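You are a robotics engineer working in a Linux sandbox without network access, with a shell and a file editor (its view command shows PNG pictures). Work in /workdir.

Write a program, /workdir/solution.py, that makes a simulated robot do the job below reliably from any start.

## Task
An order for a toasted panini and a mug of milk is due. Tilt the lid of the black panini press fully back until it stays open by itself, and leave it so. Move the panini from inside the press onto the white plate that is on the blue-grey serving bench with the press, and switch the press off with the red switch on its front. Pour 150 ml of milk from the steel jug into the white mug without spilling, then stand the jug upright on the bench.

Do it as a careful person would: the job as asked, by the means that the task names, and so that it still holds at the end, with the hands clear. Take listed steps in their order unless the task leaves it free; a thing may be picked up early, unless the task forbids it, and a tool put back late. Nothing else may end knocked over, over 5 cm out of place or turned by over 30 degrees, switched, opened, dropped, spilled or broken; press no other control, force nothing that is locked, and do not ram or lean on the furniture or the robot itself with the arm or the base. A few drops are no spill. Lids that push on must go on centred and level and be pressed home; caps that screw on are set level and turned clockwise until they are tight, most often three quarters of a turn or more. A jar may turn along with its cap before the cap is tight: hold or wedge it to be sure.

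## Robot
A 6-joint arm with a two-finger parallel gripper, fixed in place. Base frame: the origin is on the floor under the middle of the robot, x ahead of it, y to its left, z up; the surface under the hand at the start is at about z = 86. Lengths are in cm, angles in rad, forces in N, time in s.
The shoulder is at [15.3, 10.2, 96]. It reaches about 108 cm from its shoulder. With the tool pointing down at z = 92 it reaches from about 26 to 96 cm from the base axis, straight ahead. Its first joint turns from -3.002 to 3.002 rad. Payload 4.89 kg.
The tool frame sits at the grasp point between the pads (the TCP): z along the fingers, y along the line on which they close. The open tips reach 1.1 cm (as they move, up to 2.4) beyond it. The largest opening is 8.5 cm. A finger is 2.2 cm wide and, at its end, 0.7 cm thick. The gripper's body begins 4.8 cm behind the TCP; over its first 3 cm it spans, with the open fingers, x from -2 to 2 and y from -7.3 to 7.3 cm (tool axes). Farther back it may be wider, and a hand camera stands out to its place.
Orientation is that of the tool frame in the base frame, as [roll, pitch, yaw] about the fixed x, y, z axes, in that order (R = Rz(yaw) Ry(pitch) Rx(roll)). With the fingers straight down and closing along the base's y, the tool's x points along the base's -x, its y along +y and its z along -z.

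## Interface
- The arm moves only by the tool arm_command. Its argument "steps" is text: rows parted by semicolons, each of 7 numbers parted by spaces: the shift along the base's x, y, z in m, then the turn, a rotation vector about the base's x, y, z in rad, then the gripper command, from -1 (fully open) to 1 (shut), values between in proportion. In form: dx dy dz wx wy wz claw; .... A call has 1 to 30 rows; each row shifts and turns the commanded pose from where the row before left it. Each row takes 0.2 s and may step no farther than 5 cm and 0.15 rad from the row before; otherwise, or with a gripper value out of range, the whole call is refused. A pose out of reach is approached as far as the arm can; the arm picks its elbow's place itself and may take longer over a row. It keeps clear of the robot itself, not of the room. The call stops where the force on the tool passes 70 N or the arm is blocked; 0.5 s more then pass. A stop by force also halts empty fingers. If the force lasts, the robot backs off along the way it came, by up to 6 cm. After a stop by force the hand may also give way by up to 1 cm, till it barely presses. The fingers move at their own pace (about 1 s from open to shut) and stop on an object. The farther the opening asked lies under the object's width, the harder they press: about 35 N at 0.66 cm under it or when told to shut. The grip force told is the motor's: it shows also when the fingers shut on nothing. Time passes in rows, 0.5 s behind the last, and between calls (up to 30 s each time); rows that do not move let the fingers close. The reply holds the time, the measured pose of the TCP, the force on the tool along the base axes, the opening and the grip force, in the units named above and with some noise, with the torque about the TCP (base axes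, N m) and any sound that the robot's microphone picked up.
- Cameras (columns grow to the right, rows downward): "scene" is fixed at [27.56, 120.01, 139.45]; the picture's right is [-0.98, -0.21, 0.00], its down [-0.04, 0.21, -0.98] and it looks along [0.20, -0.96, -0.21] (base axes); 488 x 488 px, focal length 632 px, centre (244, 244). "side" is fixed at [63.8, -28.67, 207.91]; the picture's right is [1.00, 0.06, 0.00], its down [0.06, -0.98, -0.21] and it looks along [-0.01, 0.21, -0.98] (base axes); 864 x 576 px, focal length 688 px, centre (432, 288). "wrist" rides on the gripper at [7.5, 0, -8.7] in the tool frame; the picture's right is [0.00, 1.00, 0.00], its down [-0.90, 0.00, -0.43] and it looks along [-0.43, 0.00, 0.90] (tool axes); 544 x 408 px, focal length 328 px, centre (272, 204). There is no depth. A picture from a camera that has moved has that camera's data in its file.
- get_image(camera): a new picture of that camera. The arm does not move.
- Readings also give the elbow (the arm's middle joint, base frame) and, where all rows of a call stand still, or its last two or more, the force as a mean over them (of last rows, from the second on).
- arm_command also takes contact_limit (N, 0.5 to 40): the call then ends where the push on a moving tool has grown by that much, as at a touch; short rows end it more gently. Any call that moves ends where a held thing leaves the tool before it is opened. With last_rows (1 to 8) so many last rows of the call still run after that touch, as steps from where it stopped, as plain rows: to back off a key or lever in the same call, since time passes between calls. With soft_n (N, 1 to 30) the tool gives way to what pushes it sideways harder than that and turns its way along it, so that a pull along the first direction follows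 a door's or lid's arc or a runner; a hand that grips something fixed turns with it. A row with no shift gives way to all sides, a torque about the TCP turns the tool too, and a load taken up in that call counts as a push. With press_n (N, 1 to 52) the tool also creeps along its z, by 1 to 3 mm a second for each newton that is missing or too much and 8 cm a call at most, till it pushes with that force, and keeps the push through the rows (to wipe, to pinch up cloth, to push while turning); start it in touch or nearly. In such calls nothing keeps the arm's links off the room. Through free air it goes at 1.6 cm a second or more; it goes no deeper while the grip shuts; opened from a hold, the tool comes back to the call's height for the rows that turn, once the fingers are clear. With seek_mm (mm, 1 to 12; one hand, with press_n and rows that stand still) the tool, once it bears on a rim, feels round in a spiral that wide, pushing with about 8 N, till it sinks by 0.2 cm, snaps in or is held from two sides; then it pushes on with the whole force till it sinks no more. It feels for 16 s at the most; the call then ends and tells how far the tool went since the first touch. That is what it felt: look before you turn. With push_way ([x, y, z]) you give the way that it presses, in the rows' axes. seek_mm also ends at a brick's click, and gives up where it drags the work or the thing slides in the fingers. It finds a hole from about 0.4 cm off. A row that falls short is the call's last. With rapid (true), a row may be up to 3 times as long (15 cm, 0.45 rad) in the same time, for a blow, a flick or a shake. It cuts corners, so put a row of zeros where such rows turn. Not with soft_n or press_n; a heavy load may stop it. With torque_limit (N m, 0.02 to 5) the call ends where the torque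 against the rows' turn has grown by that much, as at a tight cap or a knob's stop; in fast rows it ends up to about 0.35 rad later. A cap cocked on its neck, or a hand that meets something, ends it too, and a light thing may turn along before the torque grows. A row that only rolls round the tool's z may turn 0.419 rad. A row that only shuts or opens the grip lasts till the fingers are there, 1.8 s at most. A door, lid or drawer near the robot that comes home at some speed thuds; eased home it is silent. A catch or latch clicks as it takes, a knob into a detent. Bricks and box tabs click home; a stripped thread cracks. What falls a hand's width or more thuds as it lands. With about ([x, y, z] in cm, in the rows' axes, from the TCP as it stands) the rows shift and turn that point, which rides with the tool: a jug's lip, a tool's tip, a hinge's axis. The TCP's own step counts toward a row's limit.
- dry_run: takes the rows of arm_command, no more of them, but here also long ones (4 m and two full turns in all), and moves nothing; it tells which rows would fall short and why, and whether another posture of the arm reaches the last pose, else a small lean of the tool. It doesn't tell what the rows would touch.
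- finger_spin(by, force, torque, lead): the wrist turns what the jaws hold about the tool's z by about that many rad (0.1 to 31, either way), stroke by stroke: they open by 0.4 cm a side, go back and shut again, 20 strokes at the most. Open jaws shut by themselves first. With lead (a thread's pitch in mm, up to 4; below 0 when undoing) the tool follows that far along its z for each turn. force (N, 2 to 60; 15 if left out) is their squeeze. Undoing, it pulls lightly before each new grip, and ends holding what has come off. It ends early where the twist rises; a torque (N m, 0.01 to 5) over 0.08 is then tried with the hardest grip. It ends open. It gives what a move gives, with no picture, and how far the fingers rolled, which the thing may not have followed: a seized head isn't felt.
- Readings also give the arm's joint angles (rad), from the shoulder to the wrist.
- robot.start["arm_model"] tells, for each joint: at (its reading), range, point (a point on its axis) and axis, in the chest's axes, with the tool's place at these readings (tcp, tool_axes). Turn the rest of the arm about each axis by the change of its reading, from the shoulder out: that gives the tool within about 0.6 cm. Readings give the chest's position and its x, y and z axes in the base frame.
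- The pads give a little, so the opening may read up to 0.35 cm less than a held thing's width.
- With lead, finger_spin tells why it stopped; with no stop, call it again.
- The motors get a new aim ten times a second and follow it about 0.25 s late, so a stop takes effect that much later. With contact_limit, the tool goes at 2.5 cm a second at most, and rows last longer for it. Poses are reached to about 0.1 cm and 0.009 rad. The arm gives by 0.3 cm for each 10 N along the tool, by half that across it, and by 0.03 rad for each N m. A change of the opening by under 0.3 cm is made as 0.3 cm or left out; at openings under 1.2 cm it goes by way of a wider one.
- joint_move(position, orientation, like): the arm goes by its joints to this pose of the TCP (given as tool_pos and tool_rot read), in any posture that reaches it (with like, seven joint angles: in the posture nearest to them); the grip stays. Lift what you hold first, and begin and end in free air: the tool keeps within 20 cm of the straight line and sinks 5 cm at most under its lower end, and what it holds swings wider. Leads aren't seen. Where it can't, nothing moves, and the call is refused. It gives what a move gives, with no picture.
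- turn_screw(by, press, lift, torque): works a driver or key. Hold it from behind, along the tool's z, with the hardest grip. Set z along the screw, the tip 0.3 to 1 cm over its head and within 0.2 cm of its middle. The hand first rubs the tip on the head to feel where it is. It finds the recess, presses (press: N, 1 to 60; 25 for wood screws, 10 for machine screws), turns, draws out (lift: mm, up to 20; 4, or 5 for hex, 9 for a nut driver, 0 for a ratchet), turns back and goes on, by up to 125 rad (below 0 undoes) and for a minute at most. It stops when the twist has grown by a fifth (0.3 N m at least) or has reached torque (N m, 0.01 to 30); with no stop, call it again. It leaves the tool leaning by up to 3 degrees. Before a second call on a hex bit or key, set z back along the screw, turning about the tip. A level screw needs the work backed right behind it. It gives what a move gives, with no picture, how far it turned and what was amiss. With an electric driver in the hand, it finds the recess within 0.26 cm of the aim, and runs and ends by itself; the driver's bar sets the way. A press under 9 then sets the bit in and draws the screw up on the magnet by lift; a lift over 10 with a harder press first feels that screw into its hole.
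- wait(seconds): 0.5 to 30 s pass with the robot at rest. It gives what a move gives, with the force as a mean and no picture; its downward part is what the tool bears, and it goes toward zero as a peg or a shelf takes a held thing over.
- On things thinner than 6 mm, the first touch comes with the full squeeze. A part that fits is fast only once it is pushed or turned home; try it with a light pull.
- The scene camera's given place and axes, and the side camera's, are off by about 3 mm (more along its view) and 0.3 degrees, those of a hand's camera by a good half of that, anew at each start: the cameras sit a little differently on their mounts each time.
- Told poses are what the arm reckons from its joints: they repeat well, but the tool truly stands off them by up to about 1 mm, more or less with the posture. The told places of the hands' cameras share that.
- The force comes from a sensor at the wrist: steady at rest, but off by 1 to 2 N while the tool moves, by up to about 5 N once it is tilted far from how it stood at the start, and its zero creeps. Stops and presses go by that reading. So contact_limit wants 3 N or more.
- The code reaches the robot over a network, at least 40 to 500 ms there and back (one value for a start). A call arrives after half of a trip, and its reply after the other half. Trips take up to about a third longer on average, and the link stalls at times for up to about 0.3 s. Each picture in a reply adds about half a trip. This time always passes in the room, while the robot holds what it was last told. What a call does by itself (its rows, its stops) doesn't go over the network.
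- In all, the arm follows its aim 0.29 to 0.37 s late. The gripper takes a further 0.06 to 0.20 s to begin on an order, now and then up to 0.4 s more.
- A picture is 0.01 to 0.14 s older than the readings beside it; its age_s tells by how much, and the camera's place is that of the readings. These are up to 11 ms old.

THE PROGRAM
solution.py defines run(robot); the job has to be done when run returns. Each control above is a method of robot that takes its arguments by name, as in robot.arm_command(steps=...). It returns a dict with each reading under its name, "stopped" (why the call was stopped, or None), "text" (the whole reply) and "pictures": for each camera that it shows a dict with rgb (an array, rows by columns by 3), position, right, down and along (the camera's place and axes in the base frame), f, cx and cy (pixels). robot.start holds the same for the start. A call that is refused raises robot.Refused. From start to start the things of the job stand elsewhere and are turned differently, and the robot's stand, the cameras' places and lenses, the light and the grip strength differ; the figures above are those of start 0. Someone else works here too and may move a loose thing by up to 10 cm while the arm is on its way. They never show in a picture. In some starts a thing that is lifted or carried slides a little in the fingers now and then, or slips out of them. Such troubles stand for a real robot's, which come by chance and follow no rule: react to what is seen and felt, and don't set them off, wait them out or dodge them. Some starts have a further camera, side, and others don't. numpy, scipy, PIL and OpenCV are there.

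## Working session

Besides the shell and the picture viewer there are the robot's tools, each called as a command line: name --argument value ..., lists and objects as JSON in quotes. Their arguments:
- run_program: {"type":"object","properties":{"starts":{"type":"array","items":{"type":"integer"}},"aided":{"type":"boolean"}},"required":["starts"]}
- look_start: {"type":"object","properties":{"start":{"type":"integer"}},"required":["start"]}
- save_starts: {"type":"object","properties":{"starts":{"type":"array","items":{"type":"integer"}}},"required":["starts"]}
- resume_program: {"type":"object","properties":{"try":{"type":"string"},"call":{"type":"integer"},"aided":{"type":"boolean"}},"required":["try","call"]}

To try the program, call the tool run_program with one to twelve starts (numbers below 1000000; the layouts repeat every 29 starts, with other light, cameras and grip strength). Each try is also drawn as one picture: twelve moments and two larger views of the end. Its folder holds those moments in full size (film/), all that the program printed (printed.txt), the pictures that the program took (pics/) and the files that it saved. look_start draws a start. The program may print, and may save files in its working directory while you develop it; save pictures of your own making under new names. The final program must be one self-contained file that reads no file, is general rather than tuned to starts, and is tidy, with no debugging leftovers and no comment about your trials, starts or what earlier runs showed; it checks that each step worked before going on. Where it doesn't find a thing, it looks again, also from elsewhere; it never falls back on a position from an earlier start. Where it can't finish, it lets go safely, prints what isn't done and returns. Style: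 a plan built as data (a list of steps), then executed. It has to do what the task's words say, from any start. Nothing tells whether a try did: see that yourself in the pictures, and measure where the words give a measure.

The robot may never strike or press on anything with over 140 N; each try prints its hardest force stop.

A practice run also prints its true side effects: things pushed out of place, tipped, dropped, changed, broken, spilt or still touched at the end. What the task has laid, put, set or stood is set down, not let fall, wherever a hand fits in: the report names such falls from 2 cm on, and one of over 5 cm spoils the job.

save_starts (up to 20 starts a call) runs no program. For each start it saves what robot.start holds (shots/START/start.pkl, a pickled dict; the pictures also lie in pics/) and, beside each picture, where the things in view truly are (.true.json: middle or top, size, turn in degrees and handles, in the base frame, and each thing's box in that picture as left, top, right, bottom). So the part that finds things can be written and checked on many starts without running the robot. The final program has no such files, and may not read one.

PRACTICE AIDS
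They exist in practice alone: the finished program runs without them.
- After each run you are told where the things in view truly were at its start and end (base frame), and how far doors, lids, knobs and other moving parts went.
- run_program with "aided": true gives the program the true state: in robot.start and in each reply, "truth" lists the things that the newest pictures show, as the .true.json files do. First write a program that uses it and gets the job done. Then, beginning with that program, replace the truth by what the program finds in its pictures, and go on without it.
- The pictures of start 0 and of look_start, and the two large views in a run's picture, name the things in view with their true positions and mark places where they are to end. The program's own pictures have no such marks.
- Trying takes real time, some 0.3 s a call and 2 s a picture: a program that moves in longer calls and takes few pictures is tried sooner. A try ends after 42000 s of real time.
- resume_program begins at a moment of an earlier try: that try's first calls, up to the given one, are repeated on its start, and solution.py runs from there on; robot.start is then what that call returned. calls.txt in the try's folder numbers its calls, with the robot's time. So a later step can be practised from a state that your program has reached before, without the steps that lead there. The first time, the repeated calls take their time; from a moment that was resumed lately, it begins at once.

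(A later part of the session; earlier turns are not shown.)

```bash
cd /workdir; cat > summ.py <<'E'
import pickle,json,glob,os,numpy as np
for s in sorted(int(x) for x in os.listdir('shots')):
    d=pickle.load(open(f'shots/{s}/start.pkl','rb'))
    T={}
    for f in glob.glob(f'shots/{s}/pics/*.true.json'):
        for t in json.load(open(f))['things']: T[t['name']]=t
    g=lambda n:(T[n]['centre'][:2],T[n].get('yaw')) if n in T else None
    print(s,len(d['pictures']),'tool',np.round(d['tool_pos']).astype(int),'piv',T['panini press lid']['pivot'],T['panini press lid']['axis'][:2],'pan',g('cheese panini'),'mug',g('mug'),'jug',g('steel milk jug'),'pl',g('side plate')[0], set(T)-{'panini press lid','cheese panini','mug','steel milk jug','side plate','serving bench','panini press switch'})
E
python3 summ.py; python3 - <<'E'
import pickle,numpy as np
for s in range(0,40,3):
    d=pickle.load(open(f'/workdir/shots/{s}/start.pkl','rb'))
    print(s,[(c,np.round(p['position']).tolist(),p['f'],p['rgb'].shape[:2]) for c,p in d['pictures'].items()])
E
```

```text
0 3 tool [ 37 -11 137] piv [103.3, -2.0, 93.1] [0.0, 1.0] pan ([88.0, -2.0], 0.0) mug ([33.7, -6.2], 98.0) jug ([41.7, 26.3], -33.0) pl [41.2, -28.4] set()
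1 3 tool [ 35  17 138] piv [103.3, -7.0, 93.1] [0.0, 1.0] pan ([88.0, -7.0], 0.0) mug ([50.5, -0.5], 57.0) jug ([38.9, 15.4], -145.0) pl [38.5, -29.1] set()
2 3 tool [ 33 -20 143] piv [103.3, -7.0, 93.1] [0.0, 1.0] pan ([88.0, -7.0], 0.0) mug ([44.2, 0.0], 92.0) jug ([35.2, 15.6], -26.0) pl [43.5, -29.8] set()
3 3 tool [ 27 -39 133] piv [103.4, -12.0, 93.1] [0.0, 1.0] pan ([88.0, -12.0], 0.0) mug ([44.9, -10.0], -23.0) jug ([52.0, 28.7], -95.0) pl [46.4, -30.6] set()
4 3 tool [ 34 -19 133] piv [108.3, -12.0, 93.1] [0.0, 1.0] pan ([93.0, -12.0], 0.0) mug ([58.4, -32.5], -80.0) jug ([54.3, 13.8], -113.0) pl [40.6, -35.0] set()
5 3 tool [ 34  33 133] piv [103.4, -2.0, 93.1] [0.0, 1.0] pan ([88.0, -2.0], 0.0) mug ([33.3, 12.7], -146.0) jug ([45.4, 33.4], 27.0) pl [45.4, -29.3] set()
6 3 tool [ 35  17 133] piv [103.3, -2.0, 93.1] [0.0, 1.0] pan ([88.0, -2.0], 0.0) mug ([40.7, -8.4], 168.0) jug ([41.1, 22.7], -93.0) pl [40.6, -28.9] set()
7 3 tool [ 38   6 133] piv [103.3, -7.0, 93.1] [0.0, 1.0] pan ([88.0, -7.0], 0.0) mug ([36.8, -4.3], -151.0) jug ([33.1, 18.7], 113.0) pl [38.6, -29.6] set()
8 3 tool [ 32 -21 133] piv [98.3, -12.0, 93.1] [0.0, 1.0] pan ([83.0, -12.0], 0.0) mug ([30.4, -16.9], -79.0) jug ([40.7, 4.0], 59.0) pl [31.1, -36.8] set()
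9 3 tool [ 38  -8 136] piv [103.3, -7.0, 93.1] [0.0, 1.0] pan ([88.0, -7.0], 0.0) mug ([35.6, -11.1], -56.0) jug ([40.6, 10.4], -81.0) pl [41.0, -32.5] set()
10 3 tool [ 37 -11 138] piv [103.3, -12.0, 93.1] [0.0, 1.0] pan ([88.0, -12.0], 0.0) mug ([43.8, -16.6], -57.0) jug ([42.0, 13.9], 156.0) pl [46.1, -38.7] set()
11 3 tool [ 24 -31 139] piv [103.3, -12.0, 93.1] [0.0, 1.0] pan ([88.0, -12.0], 0.0) mug ([42.4, -4.4], -96.0) jug ([47.2, 15.5], -147.0) pl [38.7, -32.9] set()
12 3 tool [ 39  -4 133] piv [98.3, -7.0, 93.1] [0.0, 1.0] pan ([83.0, -7.0], 0.0) mug ([45.9, -0.5], -143.0) jug ([41.0, 31.6], -11.0) pl [37.3, -27.2] set()
13 3 tool [ 33 -20 133] piv [103.3, -7.0, 93.1] [0.0, 1.0] pan ([88.0, -7.0], 0.0) mug ([42.9, -2.1], 6.0) jug ([35.4, 15.9], 139.0) pl [39.7, -22.0] set()
14 3 tool [ 44  -5 133] piv [98.3, -12.0, 93.1] [0.0, 1.0] pan ([83.0, -12.0], 0.0) mug ([37.7, -6.9], -142.0) jug ([35.3, 21.5], -119.0) pl [39.5, -35.7] set()
15 3 tool [ 38  -8 136] piv [98.3, -7.0, 93.1] [0.0, 1.0] pan ([83.0, -7.0], 0.0) mug ([40.4, -1.3], -108.0) jug ([28.3, 29.8], 93.0) pl [33.4, -26.6] set()
16 3 tool [ 33 -21 135] piv [103.4, -7.0, 93.1] [0.0, 1.0] pan ([88.0, -7.0], 0.0) mug ([34.4, 0.4], -89.0) jug ([43.9, 23.6], 146.0) pl [36.3, -29.2] set()
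17 3 tool [ 38  -9 133] piv [103.3, -2.0, 93.1] [0.0, 1.0] pan ([88.0, -2.0], 0.0) mug ([51.5, -10.3], -10.0) jug ([34.7, 10.5], -85.0) pl [41.6, -29.7] set()
18 3 tool [ 37  12 136] piv [103.3, -7.0, 93.1] [0.0, 1.0] pan ([88.0, -7.0], 0.0) mug ([41.6, -9.6], 44.0) jug ([45.9, 7.0], -161.0) pl [39.2, -32.5] set()
19 3 tool [ 35  17 133] piv [103.3, -7.0, 93.1] [0.0, 1.0] pan ([88.0, -7.0], 0.0) mug ([53.5, -1.8], 4.0) jug ([32.4, -3.6], -72.0) pl [45.0, -29.4] set()
20 3 tool [ 29 -37 133] piv [98.3, -12.0, 93.1] [0.0, 1.0] pan ([83.0, -12.0], 0.0) mug ([44.9, -16.9], 12.0) jug ([36.2, 10.3], 87.0) pl [42.1, -38.5] set()
21 3 tool [ 37  11 133] piv [108.3, -7.0, 93.1] [0.0, 1.0] pan ([93.0, -7.0], 0.0) mug ([37.7, 8.6], 42.0) jug ([38.2, 28.9], 52.0) pl [47.2, -22.8] set()
22 3 tool [ 37  10 138] piv [108.3, -7.0, 93.1] [0.0, 1.0] pan ([93.0, -7.0], 0.0) mug ([47.8, -4.5], -28.0) jug ([51.5, 29.7], -3.0) pl [43.6, -32.1] set()
23 3 tool [ 37  10 133] piv [103.3, -7.0, 93.1] [0.0, 1.0] pan ([88.0, -7.0], 0.0) mug ([36.3, -1.6], -119.0) jug ([37.8, 26.2], -161.0) pl [38.1, -28.3] set()
24 3 tool [ 33  21 133] piv [103.3, -2.0, 93.1] [0.0, 1.0] pan ([88.0, -2.0], 0.0) mug ([53.2, 5.1], 108.0) jug ([32.0, 23.2], 73.0) pl [42.2, -18.7] set()
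25 3 tool [ 28 -27 133] piv [103.3, -12.0, 93.1] [0.0, 1.0] pan ([88.0, -12.0], 0.0) mug ([34.5, -15.1], 110.0) jug ([43.3, 23.5], 160.0) pl [44.0, -37.8] set()
26 3 tool [ 39  -2 133] piv [98.3, -7.0, 93.1] [0.0, 1.0] pan ([83.0, -7.0], 0.0) mug ([39.8, -13.5], 162.0) jug ([47.0, 28.9], -83.0) pl [40.7, -33.1] set()
27 3 tool [ 33 -20 135] piv [103.3, -12.0, 93.1] [0.0, 1.0] pan ([88.0, -12.0], 0.0) mug ([52.0, -2.8], -115.0) jug ([31.8, 22.1], 72.0) pl [37.7, -39.0] set()
28 3 tool [ 26 -29 138] piv [103.3, -7.0, 93.1] [0.0, 1.0] pan ([88.0, -7.0], 0.0) mug ([42.8, 5.5], -135.0) jug ([48.0, 21.7], -39.0) pl [37.5, -30.8] set()
29 3 tool [ 26 -29 140] piv [103.3, -2.0, 93.1] [0.0, 1.0] pan ([88.0, -2.0], 0.0) mug ([33.7, -6.2], 98.0) jug ([41.7, 26.3], -33.0) pl [41.2, -28.4] set()
30 3 tool [ 37 -11 133] piv [103.3, -7.0, 93.1] [0.0, 1.0] pan ([88.0, -7.0], 0.0) mug ([50.5, -0.5], 57.0) jug ([38.9, 15.4], -145.0) pl [38.5, -29.1] set()
31 3 tool [ 28 -27 133] piv [103.3, -7.0, 93.1] [0.0, 1.0] pan ([88.0, -7.0], 0.0) mug ([44.2, 0.0], 92.0) jug ([35.2, 15.6], -26.0) pl [43.5, -29.8] set()
32 3 tool [ 24 -30 138] piv [103.3, -12.0, 93.1] [0.0, 1.0] pan ([88.0, -12.0], 0.0) mug ([44.9, -10.0], -23.0) jug ([52.0, 28.7], -95.0) pl [46.4, -30.6] set()
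33 3 tool [ 37 -13 133] piv [108.3, -12.0, 93.1] [0.0, 1.0] pan ([93.0, -12.0], 0.0) mug ([58.4, -32.5], -80.0) jug ([54.3, 13.8], -113.0) pl [40.6, -35.0] set()
34 3 tool [ 38  -7 133] piv [103.3, -2.0, 93.1] [0.0, 1.0] pan ([88.0, -2.0], 0.0) mug ([33.3, 12.7], -146.0) jug ([45.4, 33.4], 27.0) pl [45.4, -29.3] set()
35 3 tool [ 36 -15 133] piv [103.3, -2.0, 93.1] [0.0, 1.0] pan ([88.0, -2.0], 0.0) mug ([40.7, -8.4], 168.0) jug ([41.1, 22.7], -93.0) pl [40.6, -28.9] set()
36 3 tool [ 35 -17 137] piv [103.4, -7.0, 93.1] [0.0, 1.0] pan ([88.0, -7.0], 0.0) mug ([36.8, -4.3], -151.0) jug ([33.1, 18.7], 114.0) pl [38.6, -29.6] set()
37 3 tool [ 28 -27 133] piv [98.3, -12.0, 93.1] [0.0, 1.0] pan ([83.0, -12.0], 0.0) mug ([30.4, -16.9], -79.0) jug ([40.7, 4.0], 59.0) pl [31.1, -36.8] set()
38 3 tool [ 38  -7 133] piv [103.3, -7.0, 93.1] [0.0, 1.0] pan ([88.0, -7.0], 0.0) mug ([35.6, -11.1], -56.0) jug ([40.6, 10.4], -81.0) pl [41.0, -32.5] set()
39 3 tool [ 36  15 133] piv [103.3, -12.0, 93.1] [0.0, 1.0] pan ([88.0, -12.0], 0.0) mug ([43.8, -16.6], -57.0) jug ([42.0, 13.9], 156.0) pl [46.1, -38.7] set()
0 [('scene', [28.0, 120.0, 139.0], 632.2, (488, 488)), ('wrist', [30.0, -11.0, 146.0], 327.7, (408, 544)), ('side', [64.0, -29.0, 208.0], 688.2, (576, 864))]
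3 [('scene', [102.0, -64.0, 172.0], 350.7, (488, 488)), ('wrist', [19.0, -39.0, 142.0], 327.7, (408, 544)), ('side', [74.0, 17.0, 208.0], 515.5, (576, 864))]
6 [('scene', [83.0, -61.0, 190.0], 376.2, (488, 488)), ('wrist', [27.0, 17.0, 142.0], 327.7, (408, 544)), ('side', [67.0, 24.0, 206.0], 707.0, (576, 864))]
9 [('scene', [-21.0, -65.0, 141.0], 474.9, (488, 488)), ('wrist', [30.0, -8.0, 145.0], 327.7, (408, 544)), ('side', [79.0, 3.0, 207.0], 569.1, (576, 864))]
12 [('scene', [81.0, -74.0, 167.0], 367.0, (488, 488)), ('wrist', [31.0, -4.0, 142.0], 327.7, (408, 544)), ('side', [58.0, 2.0, 211.0], 508.6, (576, 864))]
15 [('scene', [3.0, 67.0, 166.0], 398.1, (488, 488)), ('wrist', [31.0, -8.0, 145.0], 327.7, (408, 544)), ('side', [70.0, 5.0, 210.0], 491.9, (576, 864))]
18 [('scene', [10.0, -77.0, 175.0], 459.2, (488, 488)), ('wrist', [29.0, 12.0, 145.0], 327.7, (408, 544)), ('side', [89.0, -31.0, 205.0], 679.1, (576, 864))]
21 [('scene', [-1.0, 71.0, 136.0], 462.5, (488, 488)), ('wrist', [30.0, 11.0, 142.0], 327.7, (408, 544)), ('side', [76.0, 12.0, 210.0], 710.3, (576, 864))]
24 [('scene', [-29.0, 91.0, 148.0], 665.5, (488, 488)), ('wrist', [25.0, 21.0, 142.0], 327.7, (408, 544)), ('side', [81.0, -21.0, 205.0], 661.3, (576, 864))]
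27 [('scene', [109.0, -77.0, 163.0], 408.9, (488, 488)), ('wrist', [26.0, -20.0, 144.0], 327.7, (408, 544)), ('side', [66.0, 25.0, 207.0], 644.6, (576, 864))]
30 [('scene', [-10.0, 100.0, 150.0], 670.4, (488, 488)), ('wrist', [30.0, -11.0, 142.0], 327.7, (408, 544)), ('side', [67.0, 26.0, 205.0], 692.5, (576, 864))]
33 [('scene', [62.0, -85.0, 180.0], 377.8, (488, 488)), ('wrist', [29.0, -13.0, 142.0], 327.7, (408, 544)), ('side', [64.0, 1.0, 212.0], 613.2, (576, 864))]
36 [('scene', [72.0, 46.0, 193.0], 394.8, (488, 488)), ('wrist', [27.0, -17.0, 146.0], 327.7, (408, 544)), ('side', [60.0, -33.0, 209.0], 702.1, (576, 864))]
39 [('scene', [6.0, -92.0, 136.0], 482.4, (488, 488)), ('wrist', [28.0, 15.0, 142.0], 327.7, (408, 544)), ('side', [71.0, -42.0, 206.0], 562.4, (576, 864))]
```

```bash
cd /workdir; mkdir -p view; cat > mont.py <<'E'
import sys,cv2,numpy as np
def mont(ims,cols,w=None,labels=None):
    h0,w0=ims[0].shape[:2]
    w=w or w0; h=int(h0*w/w0)
    out=[]
    for i,im in enumerate(ims):
        im=cv2.resize(im,(w,h),interpolation=cv2.INTER_AREA if w<w0 else cv2.INTER_CUBIC).copy()
        if labels: cv2.putText(im,str(labels[i]),(4,16),0,0.55,(0,255,255),2)
        out.append(im)
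    while len(out)%cols: out.append(np.zeros_like(out[0]))
    return np.vstack([np.hstack(out[i:i+cols]) for i in range(0,len(out),cols)])
if __name__=='__main__':
    o,cols,w=sys.argv[1],int(sys.argv[2]),int(sys.argv[3]); fs=sys.argv[4:]
    cv2.imwrite(o,mont([cv2.imread(f) for f in fs],cols,w,[f[-26:] for f in fs]))
E
python3 mont.py view/a.png 4 480 $(for s in $(seq 1 16); do echo shots/$s/pics/000_side.png; done); python3 mont.py view/b.png 4 480 $(for s in $(seq 1 16); do echo shots/$s/pics/000_wrist.png; done);  python3 mont.py view/c.png 4 400 $(for s in $(seq 1 12); do echo shots/$s/pics/000_scene.png; done)
```

```text
(no output)
```

View /workdir/view/a.png

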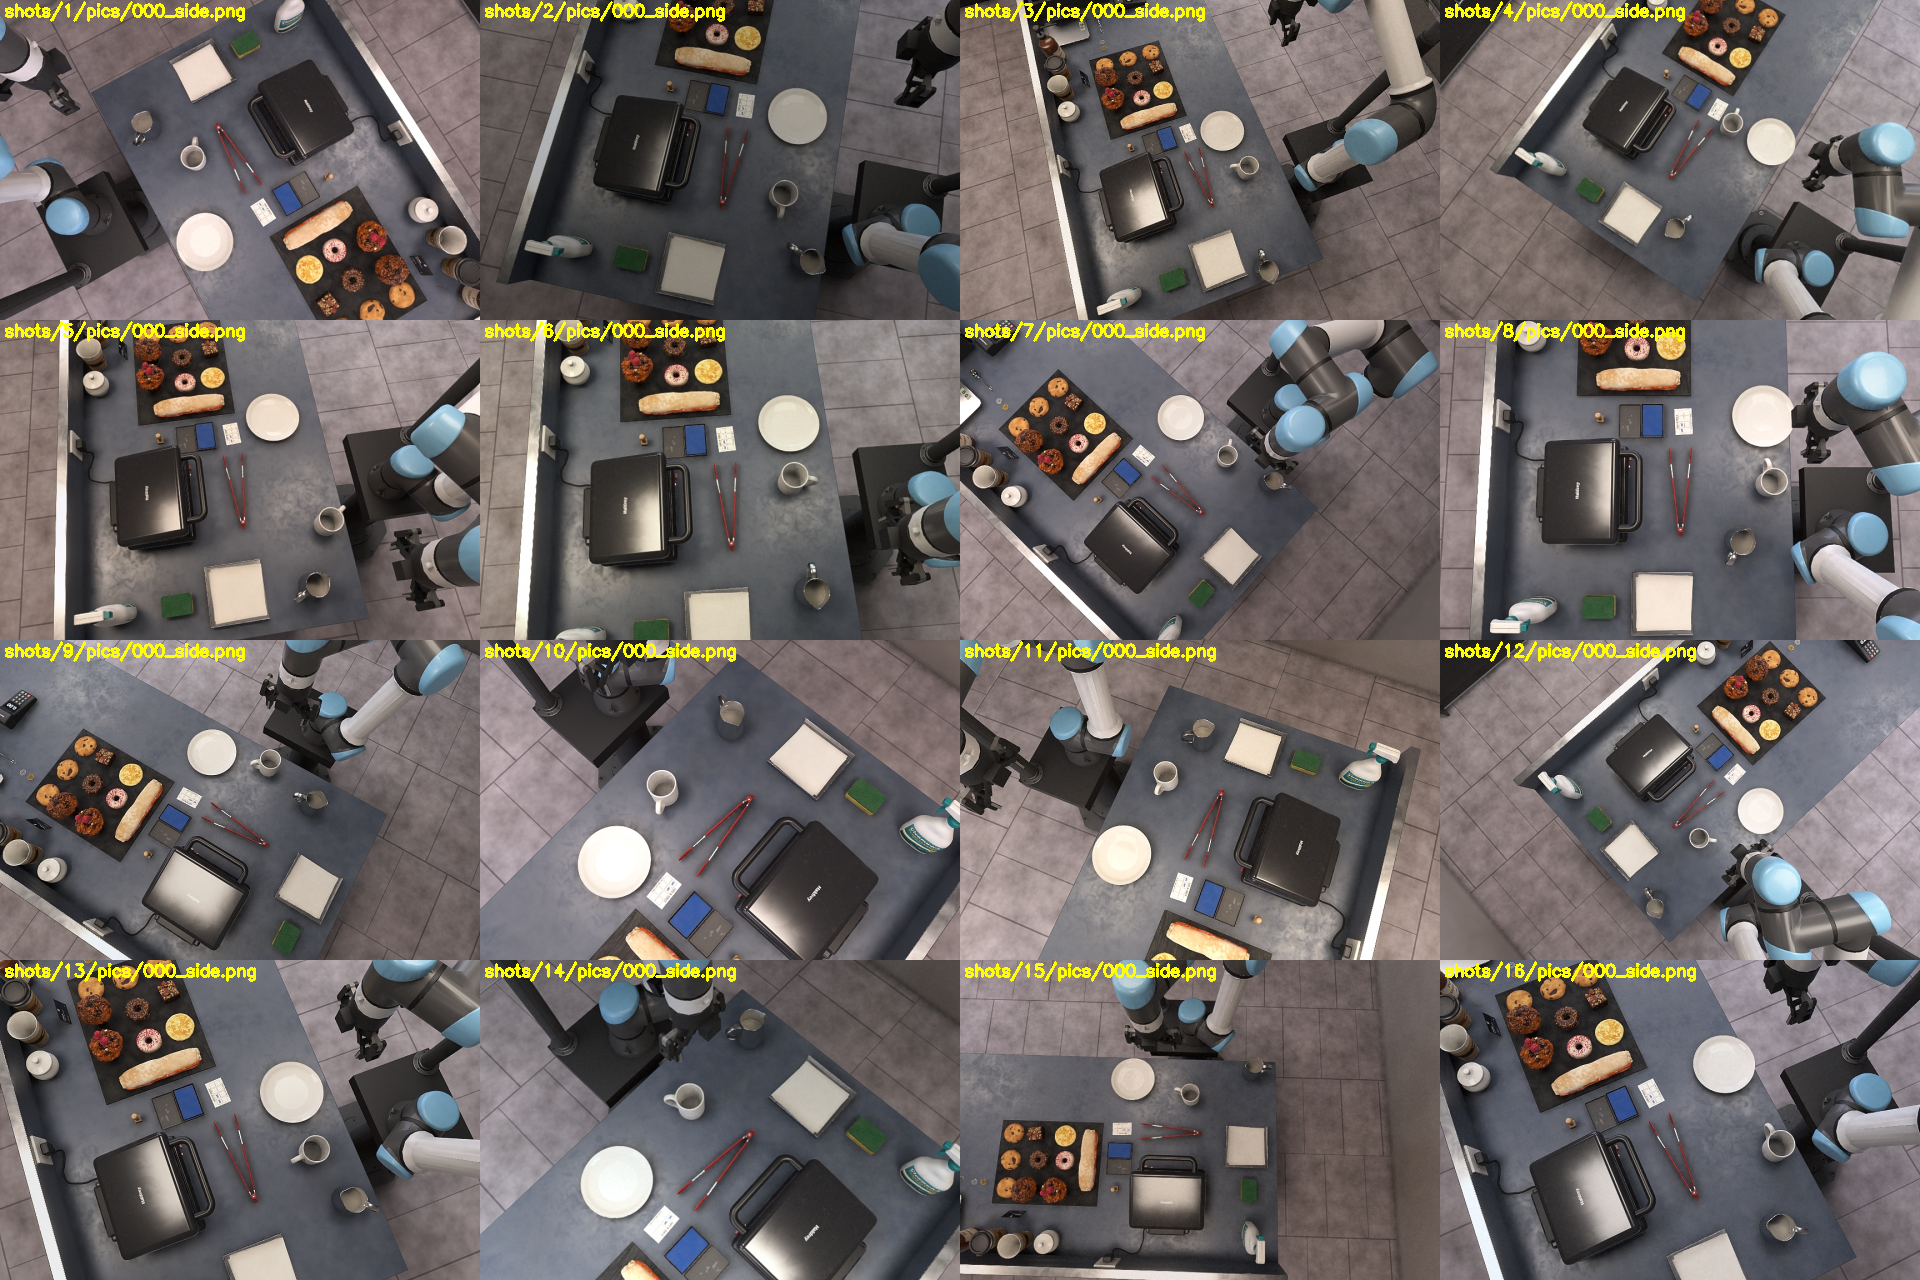

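View /workdir/view/b.png

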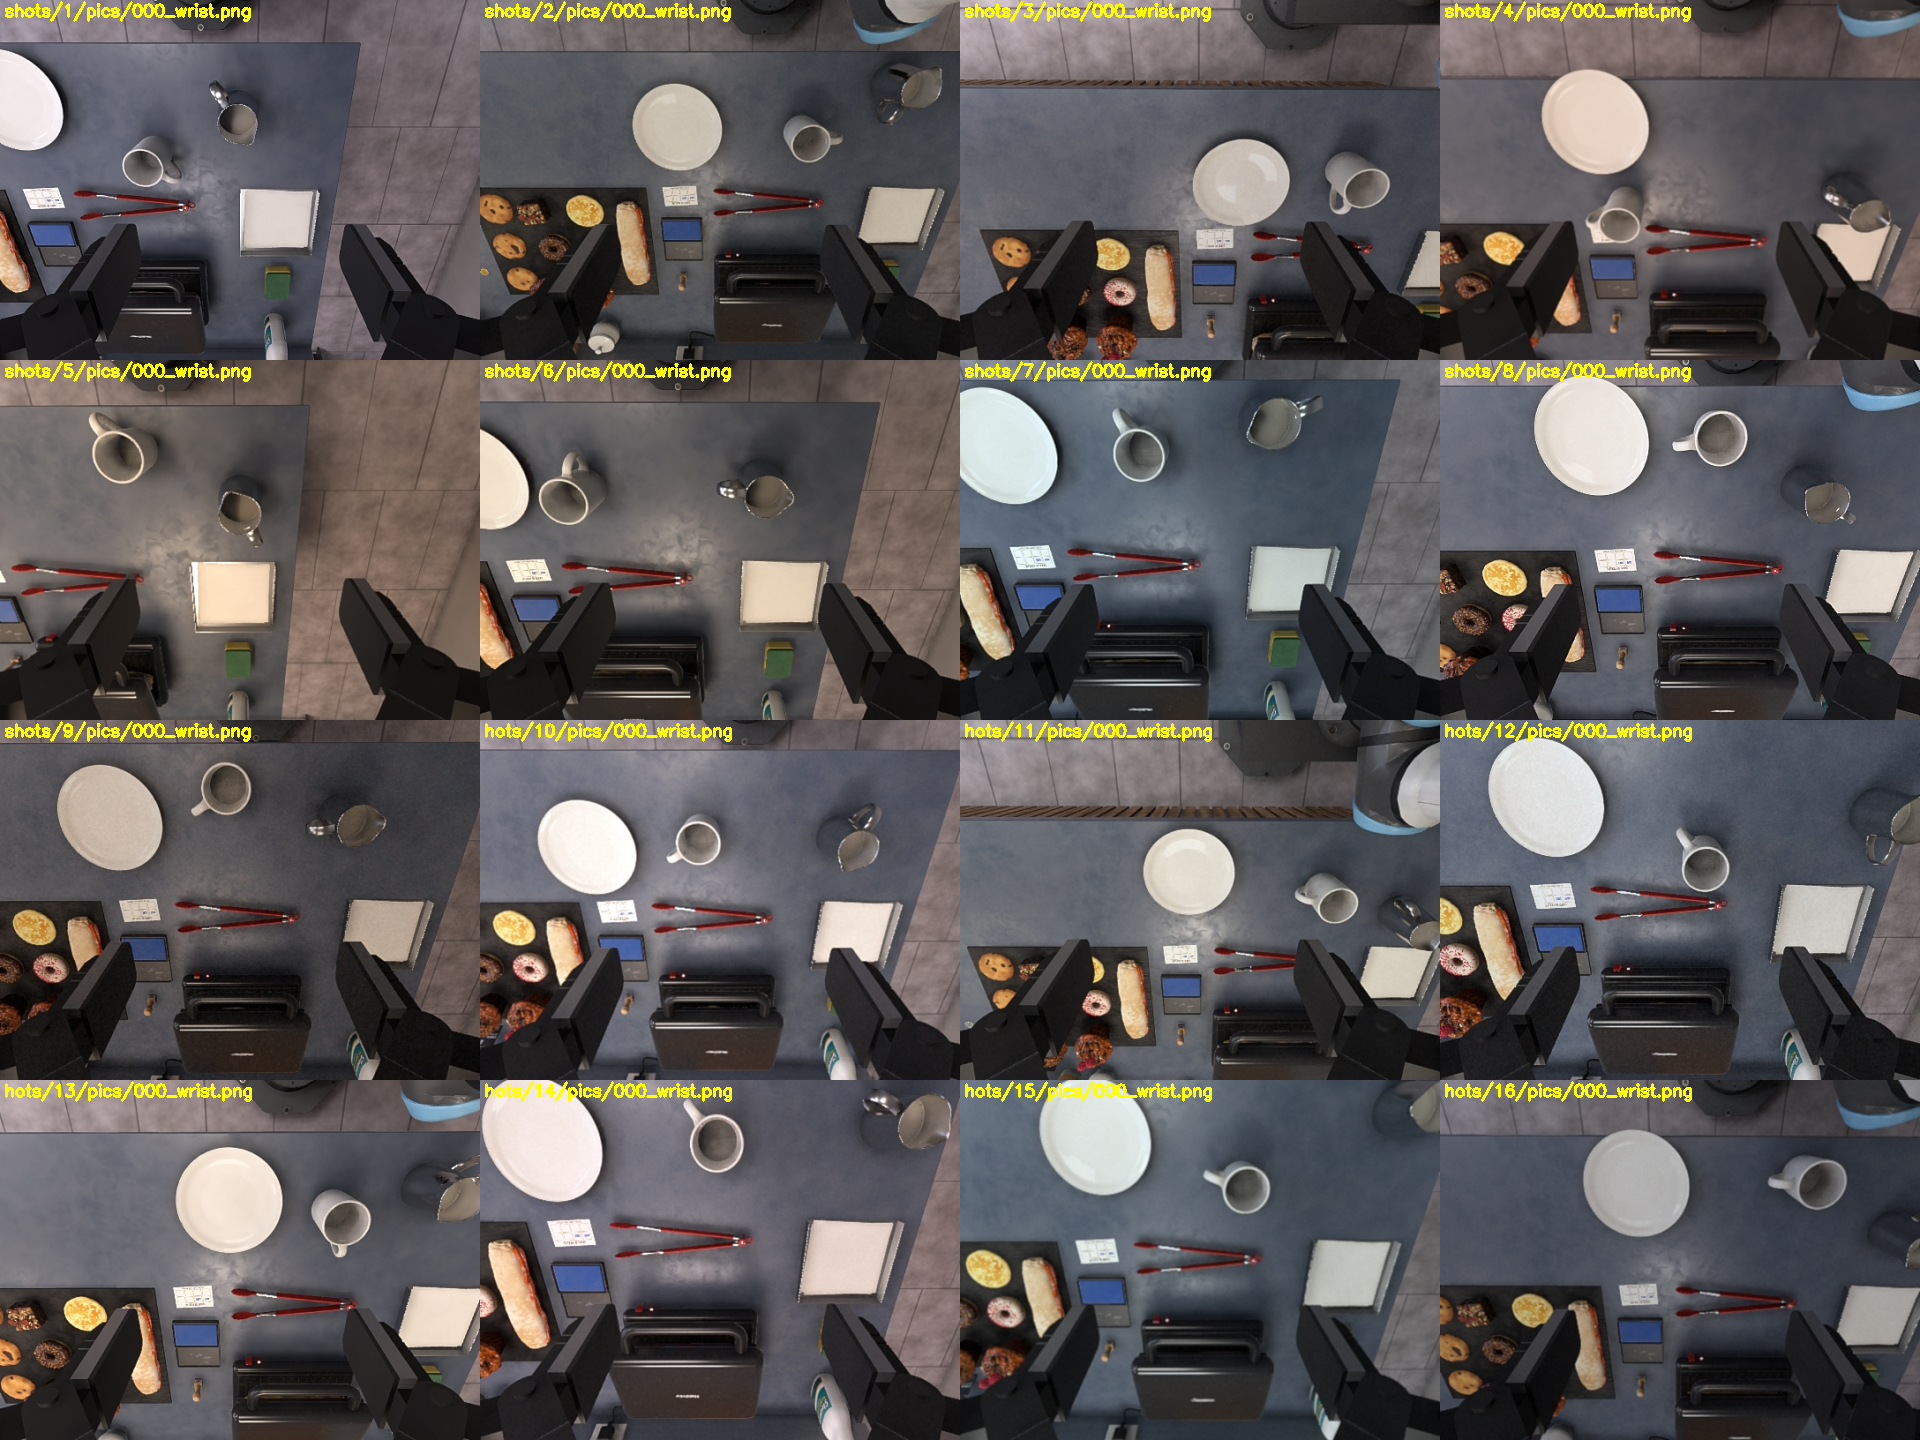

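View /workdir/view/c.png

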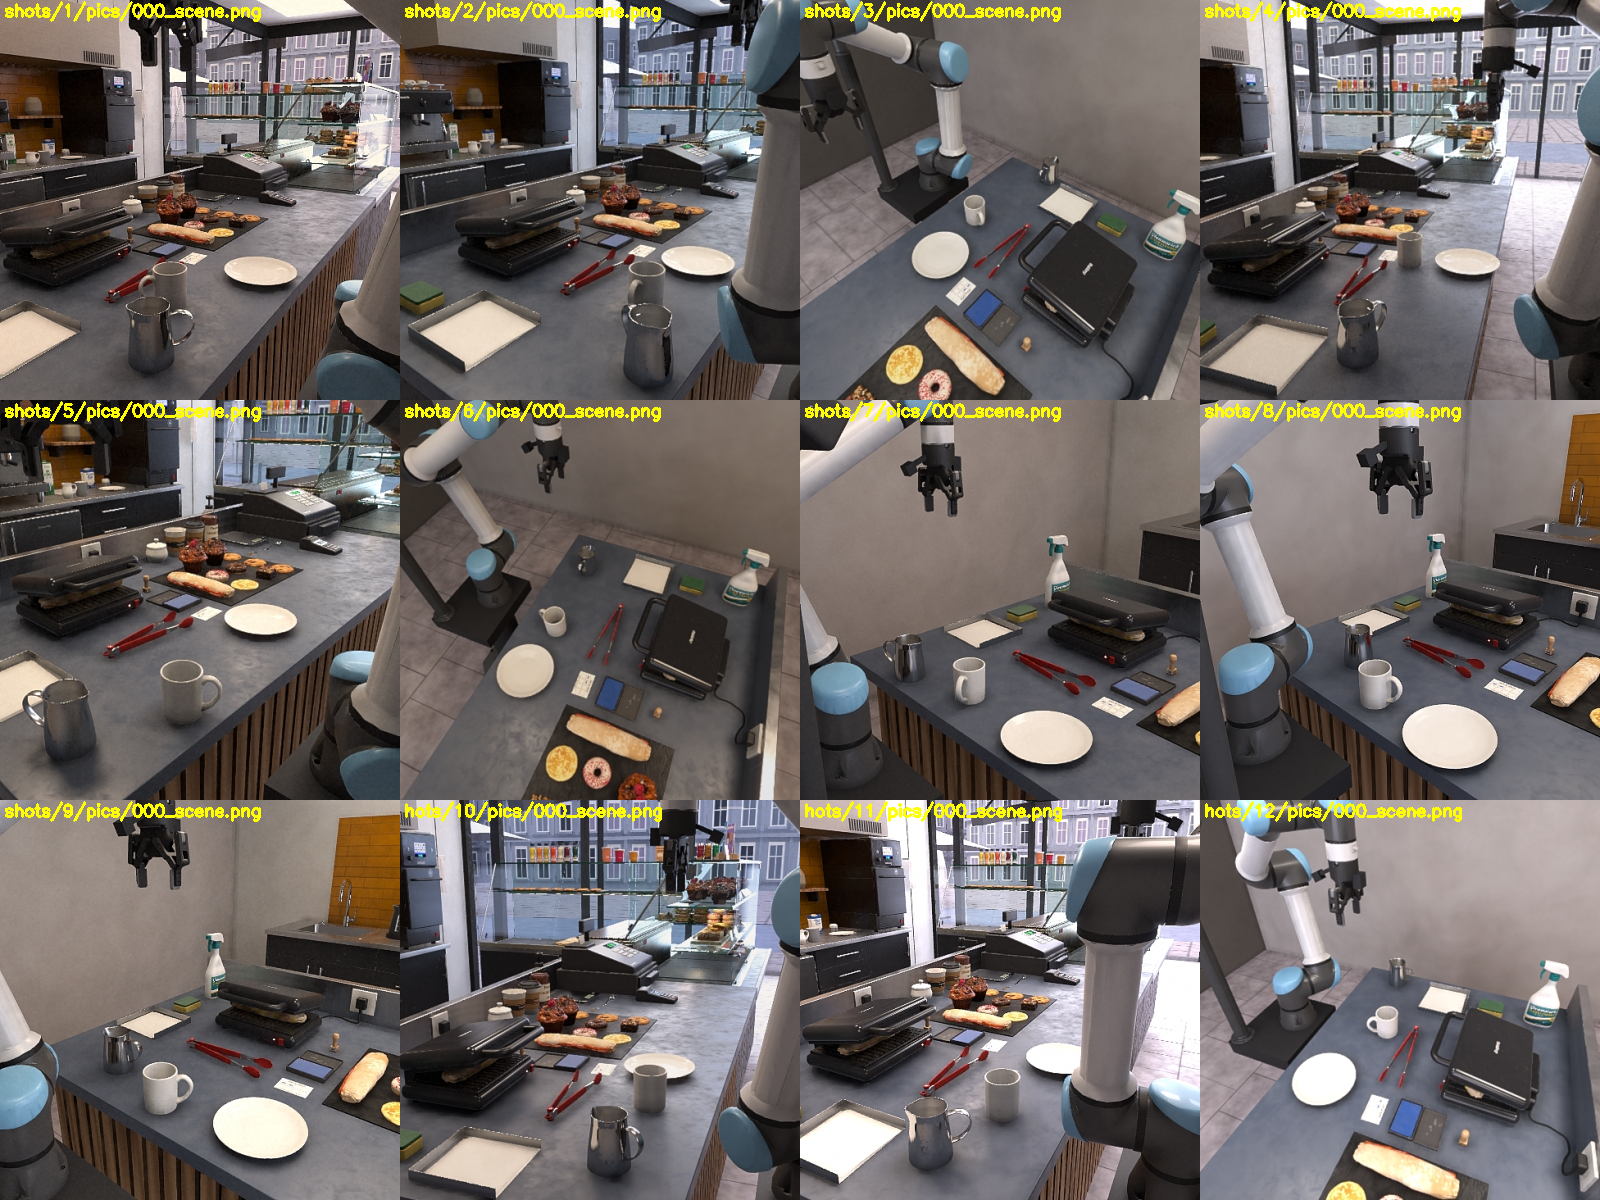

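```bash
cd /workdir; mkdir -p dev; cat > dev/base.py <<'E'
import numpy as np, cv2, pickle
from scipy.spatial.transform import Rotation as Rot
def rpy(R): return Rot.from_matrix(R).as_euler('xyz')
def unit(v):
    v=np.asarray(v,float); return v/np.linalg.norm(v)
def frame(z,x):
    z=unit(z); x=unit(np.asarray(x,float)-z*np.dot(x,z)); return np.column_stack([x,np.cross(z,x),z])
def rotv(v): return Rot.from_rotvec(v).as_matrix()
CAM=np.array([7.5,0,-8.7]); CAMR=np.column_stack([[0,1,0],unit([-.9026,0,-.4304]),unit([-.4304,0,.9026])])
def campose(pos,target,down):
    a=unit(np.subtract(target,pos)); d=unit(np.asarray(down,float)-a*np.dot(down,a)); r=np.cross(d,a)
    R=np.column_stack([r,d,a])@CAMR.T
    return np.asarray(pos,float)-R@CAM,R
class A:
    def __init__(s,robot):
        s.r=robot; s.last=robot.start; s.claw=-1.; s.log=[]
    @property
    def p(s): return np.array(s.last['tool_pos'],float)
    @property
    def R(s): return Rot.from_euler('xyz',s.last['tool_rot']).as_matrix()
    def rows(s,rows,**k):
        for i in range(0,len(rows),30):
            s.last=s.r.arm_command(steps='; '.join(' '.join('%.5f'%v for v in r) for r in rows[i:i+30]),**k)
            if s.last['stopped']: print('STOP',s.last['stopped']); break
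        return s.last
    def path(s,poses,step=4.,turn=.12,claw=None,still=0,**k):
        if claw is not None: s.claw=claw
        p,R=s.p,s.R; rows=[]
        for q,Q in poses:
            Q=R if Q is None else Q
            d=np.asarray(q,float)-p; w=Rot.from_matrix(Q@R.T).as_rotvec()
            n=int(max(1,np.ceil(np.linalg.norm(d)/step),np.ceil(np.linalg.norm(w)/turn)))
            rows+=[[*(d/n/100),*(w/n),s.claw]]*n
            p,R=np.asarray(q,float),Q
        rows+=[[0]*6+[s.claw]]*still
        return s.rows(rows,**k)
    def go(s,p,R=None,**k): return s.path([(p,R)],**k)
    def grip(s,claw,n=1):
        s.claw=claw; return s.rows([[0]*6+[claw]]*n)
    def pic(s,tag,cam='wrist'):
        r=s.r.get_image(camera=cam); P=r['pictures'][cam]
        s.log.append(dict(tag=tag,cam=cam,P=P,p=s.p,R=s.R,truth=r.get('truth')))
        pickle.dump(s.log,open('log.pkl','wb'))
        return P
    def show(s,tag=''):
        l=s.last; print(tag,'t',l['clock'],'p',l['tool_pos'],'rot',l['tool_rot'],'F',l['force'],'T',l['torque'],'w',l['width'],'g',l['grip_force'],'q',l['joint angles'],l['stopped'])
def truth(r): return {t['name']:t for t in r['truth']}
E
cat > dev/e1.py <<'E'
def run(robot):
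    a=A(robot); print(type(robot.start['truth']), robot.start['truth']); print([x for x in dir(robot) if not x.startswith('_')])
    T=truth(robot.start)
    j=np.array(T['steel milk jug']['centre']); m=np.array(T['mug']['centre'])
    r=a.go(a.p+[0,5,0]); print(r['text']); print(r.keys(), list(r['pictures']))
    r=robot.wait(seconds=2); print(r['text'])
    print(robot.dry_run(steps='0.3 0 0 0 0 0 -1; 0.6 0 0 0 0 0 -1'))
    for c,tag in ((j,'jug'),(m,'mug')):
        for off in ([0,0,28],[0,0,21],[-8,0,22],[8,0,22],[0,10,22],[0,-10,22]):
            p,R=campose(c+off,c+[2,0,0],[1,0,0]); a.go(p,R); a.show(tag); a.pic(tag)
        a.go(a.p+[0,0,8])
E
cat dev/base.py dev/e1.py > solution.py
```

```text
(no output)
```

run_program --starts '[0]' --aided true

```text
start 0: the program ran to its end; ended at 34 s after 29 calls; force stops 0; side effects: none; picture: runs/003_start0/film.png
truly, at the start (base frame, cm): panini press lid middle [90.4, -2.0, 97.9], turned to 11.5 degrees (shut 0.0, open 100.0); cheese panini middle [88.0, -2.0, 93.6], turned 0.0 degrees; side plate middle [41.2, -28.4, 87.0], turned 139.0 degrees; panini press switch middle [77.9, -13.0, 88.7], turned to 7.0 degrees (shut -7.0, open 7.0); steel milk jug middle [41.7, 26.3, 91.5], turned -33.0 degrees; mug middle [33.7, -6.2, 90.7], turned 98.0 degrees; serving bench top [70.0, -53.3, 86.0], turned -90.0 degrees
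truly, at the end (base frame, cm): panini press lid middle [90.4, -2.0, 97.9], turned to 11.5 degrees (shut 0.0, open 100.0); cheese panini middle [88.0, -2.0, 93.6], turned 0.0 degrees; side plate middle [41.2, -28.4, 87.0], turned 139.0 degrees; panini press switch middle [77.9, -13.0, 88.7], turned to 7.0 degrees (shut -7.0, open 7.0); steel milk jug middle [41.7, 26.3, 91.5], turned -33.0 degrees; mug middle [33.7, -6.2, 90.7], turned 98.0 degrees; tongs middle [64.0, -3.6, 87.5], turned -90.0 degrees; loyalty card middle [61.5, -25.5, 86.0], turned -87.0 degrees
truly, parts that move: panini press lid turns from 0 (shut) to 100 (open) degrees: 11.5 at the start, 11.5 to 11.5 on the way, 11.5 at the end; panini press switch turns from -7 (shut) to 7 (open) degrees: 7 at the start, 7 to 7 on the way, 7 at the end
ilk jug', 'centre': [41.7, 26.3, 91.5], 'size': [12.5, 8.6, 11.0], 'yaw': -33.0, 'tilt': 0, 'foot_top_z': [86.0, 97.0], 'handles': [[46.8, 23.0, 93.0]]}, {'name': 'mug', 'centre': [33.7, -6.2, 90.7], 'size': [11.6, 7.8, 9.5], 'yaw': 98.0, 'tilt': 0, 'foot_top_z': [86.0, 95.5], 'handles': [[32.9, -0.9, 91.5]]}, {'name': 'serving bench', 'top': [70.0, -53.3, 86.0], 'size': [190.5, 80.0], 'yaw': -90.0}], 'pictures': {}}
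jug t 7.2 p [45.48, 26.36, 108.7] rot [3.138, -0.374, -3.136] F [1.2, -0.5, 0.4] T [0.07, 0.1, 0.0] w 8.51 g 0.0 q [0.253, 0.117, 0.0, 1.543, 1.297, 1.478, 0.232] None
jug t 8.8 p [45.77, 26.32, 101.69] rot [-3.14, -0.353, 3.136] F [0.9, -1.0, 0.3] T [0.13, 0.07, 0.0] w 8.51 g 0.0 q [0.253, 0.14, 0.0, 1.696, 1.494, 1.485, 0.244] None
jug t 10.5 p [40.97, 26.24, 104.64] rot [3.141, -0.018, -3.141] F [0.3, -0.1, -0.1] T [0.02, 0.04, 0.02] w 8.51 g 0.1 q [0.328, -0.147, 0.0, 1.95, 1.787, 1.566, 0.328] None
jug t 13.0 p [49.8, 26.27, 102.05] rot [-3.141, -0.707, -3.138] F [1.5, -1.6, -0.4] T [0.18, 0.19, -0.1] w 8.51 g 0.0 q [0.209, 0.426, 0.0, 1.346, 1.075, 1.436, 0.157] None
jug t 15.1 p [45.68, 31.82, 103.66] rot [-2.691, -0.326, 2.986] F [0.8, -1.1, -0.2] T [0.13, 0.08, -0.07] w 8.51 g 0.0 q [0.494, 0.353, 0.0, 1.388, 1.215, 1.744, 0.62] None
jug t 17.8 p [45.59, 20.82, 103.71] rot [2.688, -0.326, -2.983] F [1.1, -0.3, -0.2] T [0.06, 0.12, 0.06] w 8.51 g 0.1 q [-0.04, 0.014, 0.0, 1.82, 1.426, 1.189, -0.202] None
mug t 22.0 p [37.47, -6.25, 107.82] rot [3.14, -0.377, 3.138] F [1.1, -0.5, -0.2] T [0.08, 0.14, -0.02] w 8.51 g 0.2 q [-0.489, -0.234, 0.0, 1.899, 1.328, 1.742, -0.456] None
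mug t 23.5 p [37.81, -6.18, 100.94] rot [-3.14, -0.351, -3.14] F [0.7, -1.2, 0.8] T [0.17, 0.02, -0.03] w 8.51 g 0.1 q [-0.489, -0.211, 0.0, 2.061, 1.539, 1.735, -0.464] None
mug t 25.3 p [33.04, -6.21, 103.89] rot [-3.141, -0.014, -3.14] F [0.4, 0.3, -0.1] T [-0.03, 0.03, -0.02] w 8.51 g 0.0 q [-0.721, -0.611, 0.0, 2.25, 1.627, 1.58, -0.723] None
mug t 27.6 p [41.68, -6.24, 101.13] rot [-3.134, -0.716, 3.14] F [2.1, -1.5, -0.7] T [0.15, 0.26, -0.1] w 8.51 g 0.0 q [-0.379, 0.122, 0.0, 1.773, 1.218, 1.822, -0.291] None
mug t 29.7 p [37.71, -0.62, 102.92] rot [-2.695, -0.328, 2.986] F [1.1, -1.6, -0.2] T [0.21, 0.09, -0.11] w 8.51 g 0.0 q [-0.12, -0.194, 0.0, 2.042, 1.504, 2.005, 0.037] None
mug t 32.5 p [37.62, -11.83, 102.88] rot [2.688, -0.323, -2.988] F [1.5, -0.7, -0.4] T [0.13, 0.16, 0.08] w 8.51 g 0.2 q [-0.787, -0.077, 0.0, 1.895, 1.271, 1.543, -0.874] None
```

```bash
cd /workdir; ls runs/003_start0 runs/003_start0/pics | head -70; cat runs/003_start0/printed.txt | cut -c1-900 | head -40; cat runs/003_start0/calls.txt | cut -c1-200| head; cat > showlog.py <<'E'
import sys,pickle,cv2
from mont import mont
L=pickle.load(open(sys.argv[1]+'/log.pkl','rb'))
idx=eval(sys.argv[2]) if len(sys.argv)>2 else range(len(L))
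cols=int(sys.argv[3]) if len(sys.argv)>3 else 3
w=int(sys.argv[4]) if len(sys.argv)>4 else 544
cv2.imwrite('view/a.png',mont([L[i]['P']['rgb'][...,::-1] for i in idx],cols,w,[f"{i} {L[i]['tag']}" for i in idx]))
E
python3 showlog.py runs/003_start0 'range(12)' 3 640
```

```text
runs/003_start0:
calls.txt
film
film.png
log.pkl
pics
printed.txt
solution.py

runs/003_start0/pics:
000_scene.json
000_scene.png
000_side.json
000_side.png
000_wrist.json
000_wrist.png
006_wrist.json
006_wrist.png
008_wrist.json
008_wrist.png
010_wrist.json
010_wrist.png
013_wrist.json
013_wrist.png
015_wrist.json
015_wrist.png
017_wrist.json
017_wrist.png
021_wrist.json
021_wrist.png
024_wrist.json
024_wrist.png
026_wrist.json
026_wrist.png
028_wrist.json
028_wrist.png
031_wrist.json
031_wrist.png
033_wrist.json
033_wrist.png
<class 'list'> [{'name': 'panini press lid', 'centre': [90.4, -2.0, 97.9], 'handles': [[74.1, -2.0, 100.5]], 'moves': 'turns', 'axis': [0.0, 1.0, 0.0], 'pivot': [103.3, -2.0, 93.1], 'now': 11.5, 'shut_open': [0.0, 100.0]}, {'name': 'cheese panini', 'centre': [88.0, -2.0, 93.6], 'size': [6.3, 26.8, 3.7], 'yaw': 0.0, 'tilt': 0, 'foot_top_z': [91.8, 95.5]}, {'name': 'side plate', 'centre': [41.2, -28.4, 87.0], 'size': [20.0, 19.7, 2.0], 'yaw': 139.0, 'tilt': 0, 'foot_top_z': [86.0, 88.0]}, {'name': 'panini press switch', 'centre': [77.9, -13.0, 88.7], 'handles': [[77.8, -13.0, 88.0]], 'moves': 'turns', 'axis': [0.0, -1.0, 0.0], 'pivot': [78.0, -13.0, 88.8], 'now': 7.0, 'shut_open': [-7.0, 7.0]}, {'name': 'steel milk jug', 'centre': [41.7, 26.3, 91.5], 'size': [12.5, 8.6, 11.0], 'yaw': -33.0, 'tilt': 0, 'foot_top_z': [86.0, 97.0], 'handles': [[46.8, 23.0, 93.0]]}, {'name': 'mug', 'centre': [
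['Refused', 'start']
clock: 1.2
tool_pos: [37.35, -5.57, 136.82]
tool_rot: [-3.14, -0.002, 3.14]
force: [-0.3, -0.3, 0.2]
torque: [0.04, -0.07, 0.01]
width: 8.51
grip_force: 0.0
joint angles: [-0.609, -0.284, 0.0, 1.19, 0.906, 1.573, -0.607]
elbow: [-3.4, 7.39, 136.81]
joints allow a turn about the tool's z of: [3.665, -2.443]
chest position: [0.03, -0.01, 95.99]
chest axes: [[1.0, 0.0, 0.0], [0.0, 1.0, 0.0], [0.0, 0.0, 1.0]]
dict_keys(['stopped', 'text', 'clock', 'tool_pos', 'tool_rot', 'force', 'torque', 'width', 'grip_force', 'joint angles', 'elbow', "joints allow a turn about the tool's z of", 'chest position', 'chest axes', 'truth', 'pictures']) []
clock: 3.9
tool_pos: [37.35, -5.59, 136.83]
tool_rot: [-3.141, 0.0, 3.14]
force: [-0.2, -0.5, 0.4]
mean force: [-0.21, -0.5, 0.35]
torque: [0.05, -0.06, 0.0]
width: 8.51
grip_force: 0.1
joint angles: [-0.611, -0.284, 0.0, 1.189, 0.904, 1.571, -0.609]
elbow: [-3.4, 7.39, 136.81]
chest position: [0.03, -0.01, 95.99]
chest axes: [[1.0, 0.0, 0.0], [0.0, 1.0, 0.0], [0.0, 0.0, 1.0]]
{'stopped': None, 'text': 'would fall short: row 1, 2 (row 1: joint 3 at its end (1 is at the shoulder); short by 0.4 cm and 0.0 rad; no clear posture reaches the last pose from here)', 'would fall short': 'row 1, 2 (row 1: joint 3 at its end (1 is at the shoulder); short by 0.4 cm and 0.0 rad; no clear posture reaches the last pose from here)', 'truth': [{'name': 'panini press lid', 'centre': [90.4, -2.0, 97.9], 'handles': [[74.1, -2.0, 100.5]], 'moves': 'turns', 'axis': [0.0, 1.0, 0.0], 'pivot': [103.3, -2.0, 93.1], 'now': 11.5, 'shut_open': [0.0, 100.0]}, {'name': 'cheese panini', 'centre': [88.0, -2.0, 93.6], 'size': [6.3, 26.8, 3.7], 'yaw': 0.0, 'tilt': 0, 'foot_top_z': [91.8, 95.5]}, {'name': 'side plate', 'centre': [41.2, -28.4, 87.0], 'size':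 [20.0, 19.7, 2.0], 'yaw': 139.0, 'tilt': 0, 'foot_top_z': [86.0, 88.0]}, {'name': 'panini press switch', 'centre': [77.9, -13.0, 88.7], 'ha
jug t 7.2 p [45.48, 26.36, 108.7] rot [3.138, -0.374, -3.136] F [1.2, -0.5, 0.4] T [0.07, 0.1, 0.0] w 8.51 g 0.0 q [0.253, 0.117, 0.0, 1.543, 1.297, 1.478, 0.232] None
jug t 8.8 p [45.77, 26.32, 101.69] rot [-3.14, -0.353, 3.136] F [0.9, -1.0, 0.3] T [0.13, 0.07, 0.0] w 8.51 g 0.0 q [0.253, 0.14, 0.0, 1.696, 1.494, 1.485, 0.244] None
jug t 10.5 p [40.97, 26.24, 104.64] rot [3.141, -0.018, -3.141] F [0.3, -0.1, -0.1] T [0.02, 0.04, 0.02] w 8.51 g 0.1 q [0.328, -0.147, 0.0, 1.95, 1.787, 1.566, 0.328] None
jug t 13.0 p [49.8, 26.27, 102.05] rot [-3.141, -0.707, -3.138] F [1.5, -1.6, -0.4] T [0.18, 0.19, -0.1] w 8.51 g 0.0 q [0.209, 0.426, 0.0, 1.346, 1.075, 1.436, 0.157] None
jug t 15.1 p [45.68, 31.82, 103.66] rot [-2.691, -0.326, 2.986] F [0.8, -1.1, -0.2] T [0.13, 0.08, -0.07] w 8.51 g 0.0 q [0.494, 0.353, 0.0, 1.388, 1.215, 1.744, 0.62] None
jug t 17.8 p [45.59, 20.82, 103.71] rot [2.688, -0.326, -2.983] F [1.1, -0.3, -0.2] T [0.06, 0.12, 0.06] w 8.51 g 0.1 q [-0.04, 0.014, 0.0, 1.82, 1.426, 1.189, -0.202] None
mug t 22.0 p [37.47, -6.25, 107.82] rot [3.14, -0.377, 3.138] F [1.1, -0.5, -0.2] T [0.08, 0.14, -0.02] w 8.51 g 0.2 q [-0.489, -0.234, 0.0, 1.899, 1.328, 1.742, -0.456] None
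mug t 23.5 p [37.81, -6.18, 100.94] rot [-3.14, -0.351, -3.14] F [0.7, -1.2, 0.8] T [0.17, 0.02, -0.03] w 8.51 g 0.1 q [-0.489, -0.211, 0.0, 2.061, 1.539, 1.735, -0.464] None
mug t 25.3 p [33.04, -6.21, 103.89] rot [-3.141, -0.014, -3.14] F [0.4, 0.3, -0.1] T [-0.03, 0.03, -0.02] w 8.51 g 0.0 q [-0.721, -0.611, 0.0, 2.25, 1.627, 1.58, -0.723] None
mug t 27.6 p [41.68, -6.24, 101.13] rot [-3.134, -0.716, 3.14] F [2.1, -1.5, -0.7] T [0.15, 0.26, -0.1] w 8.51 g 0.0 q [-0.379, 0.122, 0.0, 1.773, 1.218, 1.822, -0.291] None
mug t 29.7 p [37.71, -0.62, 102.92] rot [-2.695, -0.328, 2.986] F [1.1, -1.6, -0.2] T [0.21, 0.09, -0.11] w 8.51 g 0.0 q [-0.12, -0.194, 0.0, 2.042, 1.504, 2.005, 0.037] None
mug t 32.5 p [37.62, -11.83, 102.88] rot [2.688, -0.323, -2.988] F [1.5, -0.7, -0.4] T [0.13, 0.16, 0.08] w 8.51 g 0.2 q [-0.787, -0.077, 0.0, 1.895, 1.271, 1.543, -0.874] None
1 1.2 s arm_command
2 3.9 s wait
3 4.1 s dry_run
4 7.2 s arm_command
5 7.4 s get_image
6 8.8 s arm_command
7 9.0 s get_image
8 10.5 s arm_command
9 10.7 s get_image
10 13.0 s arm_command
```

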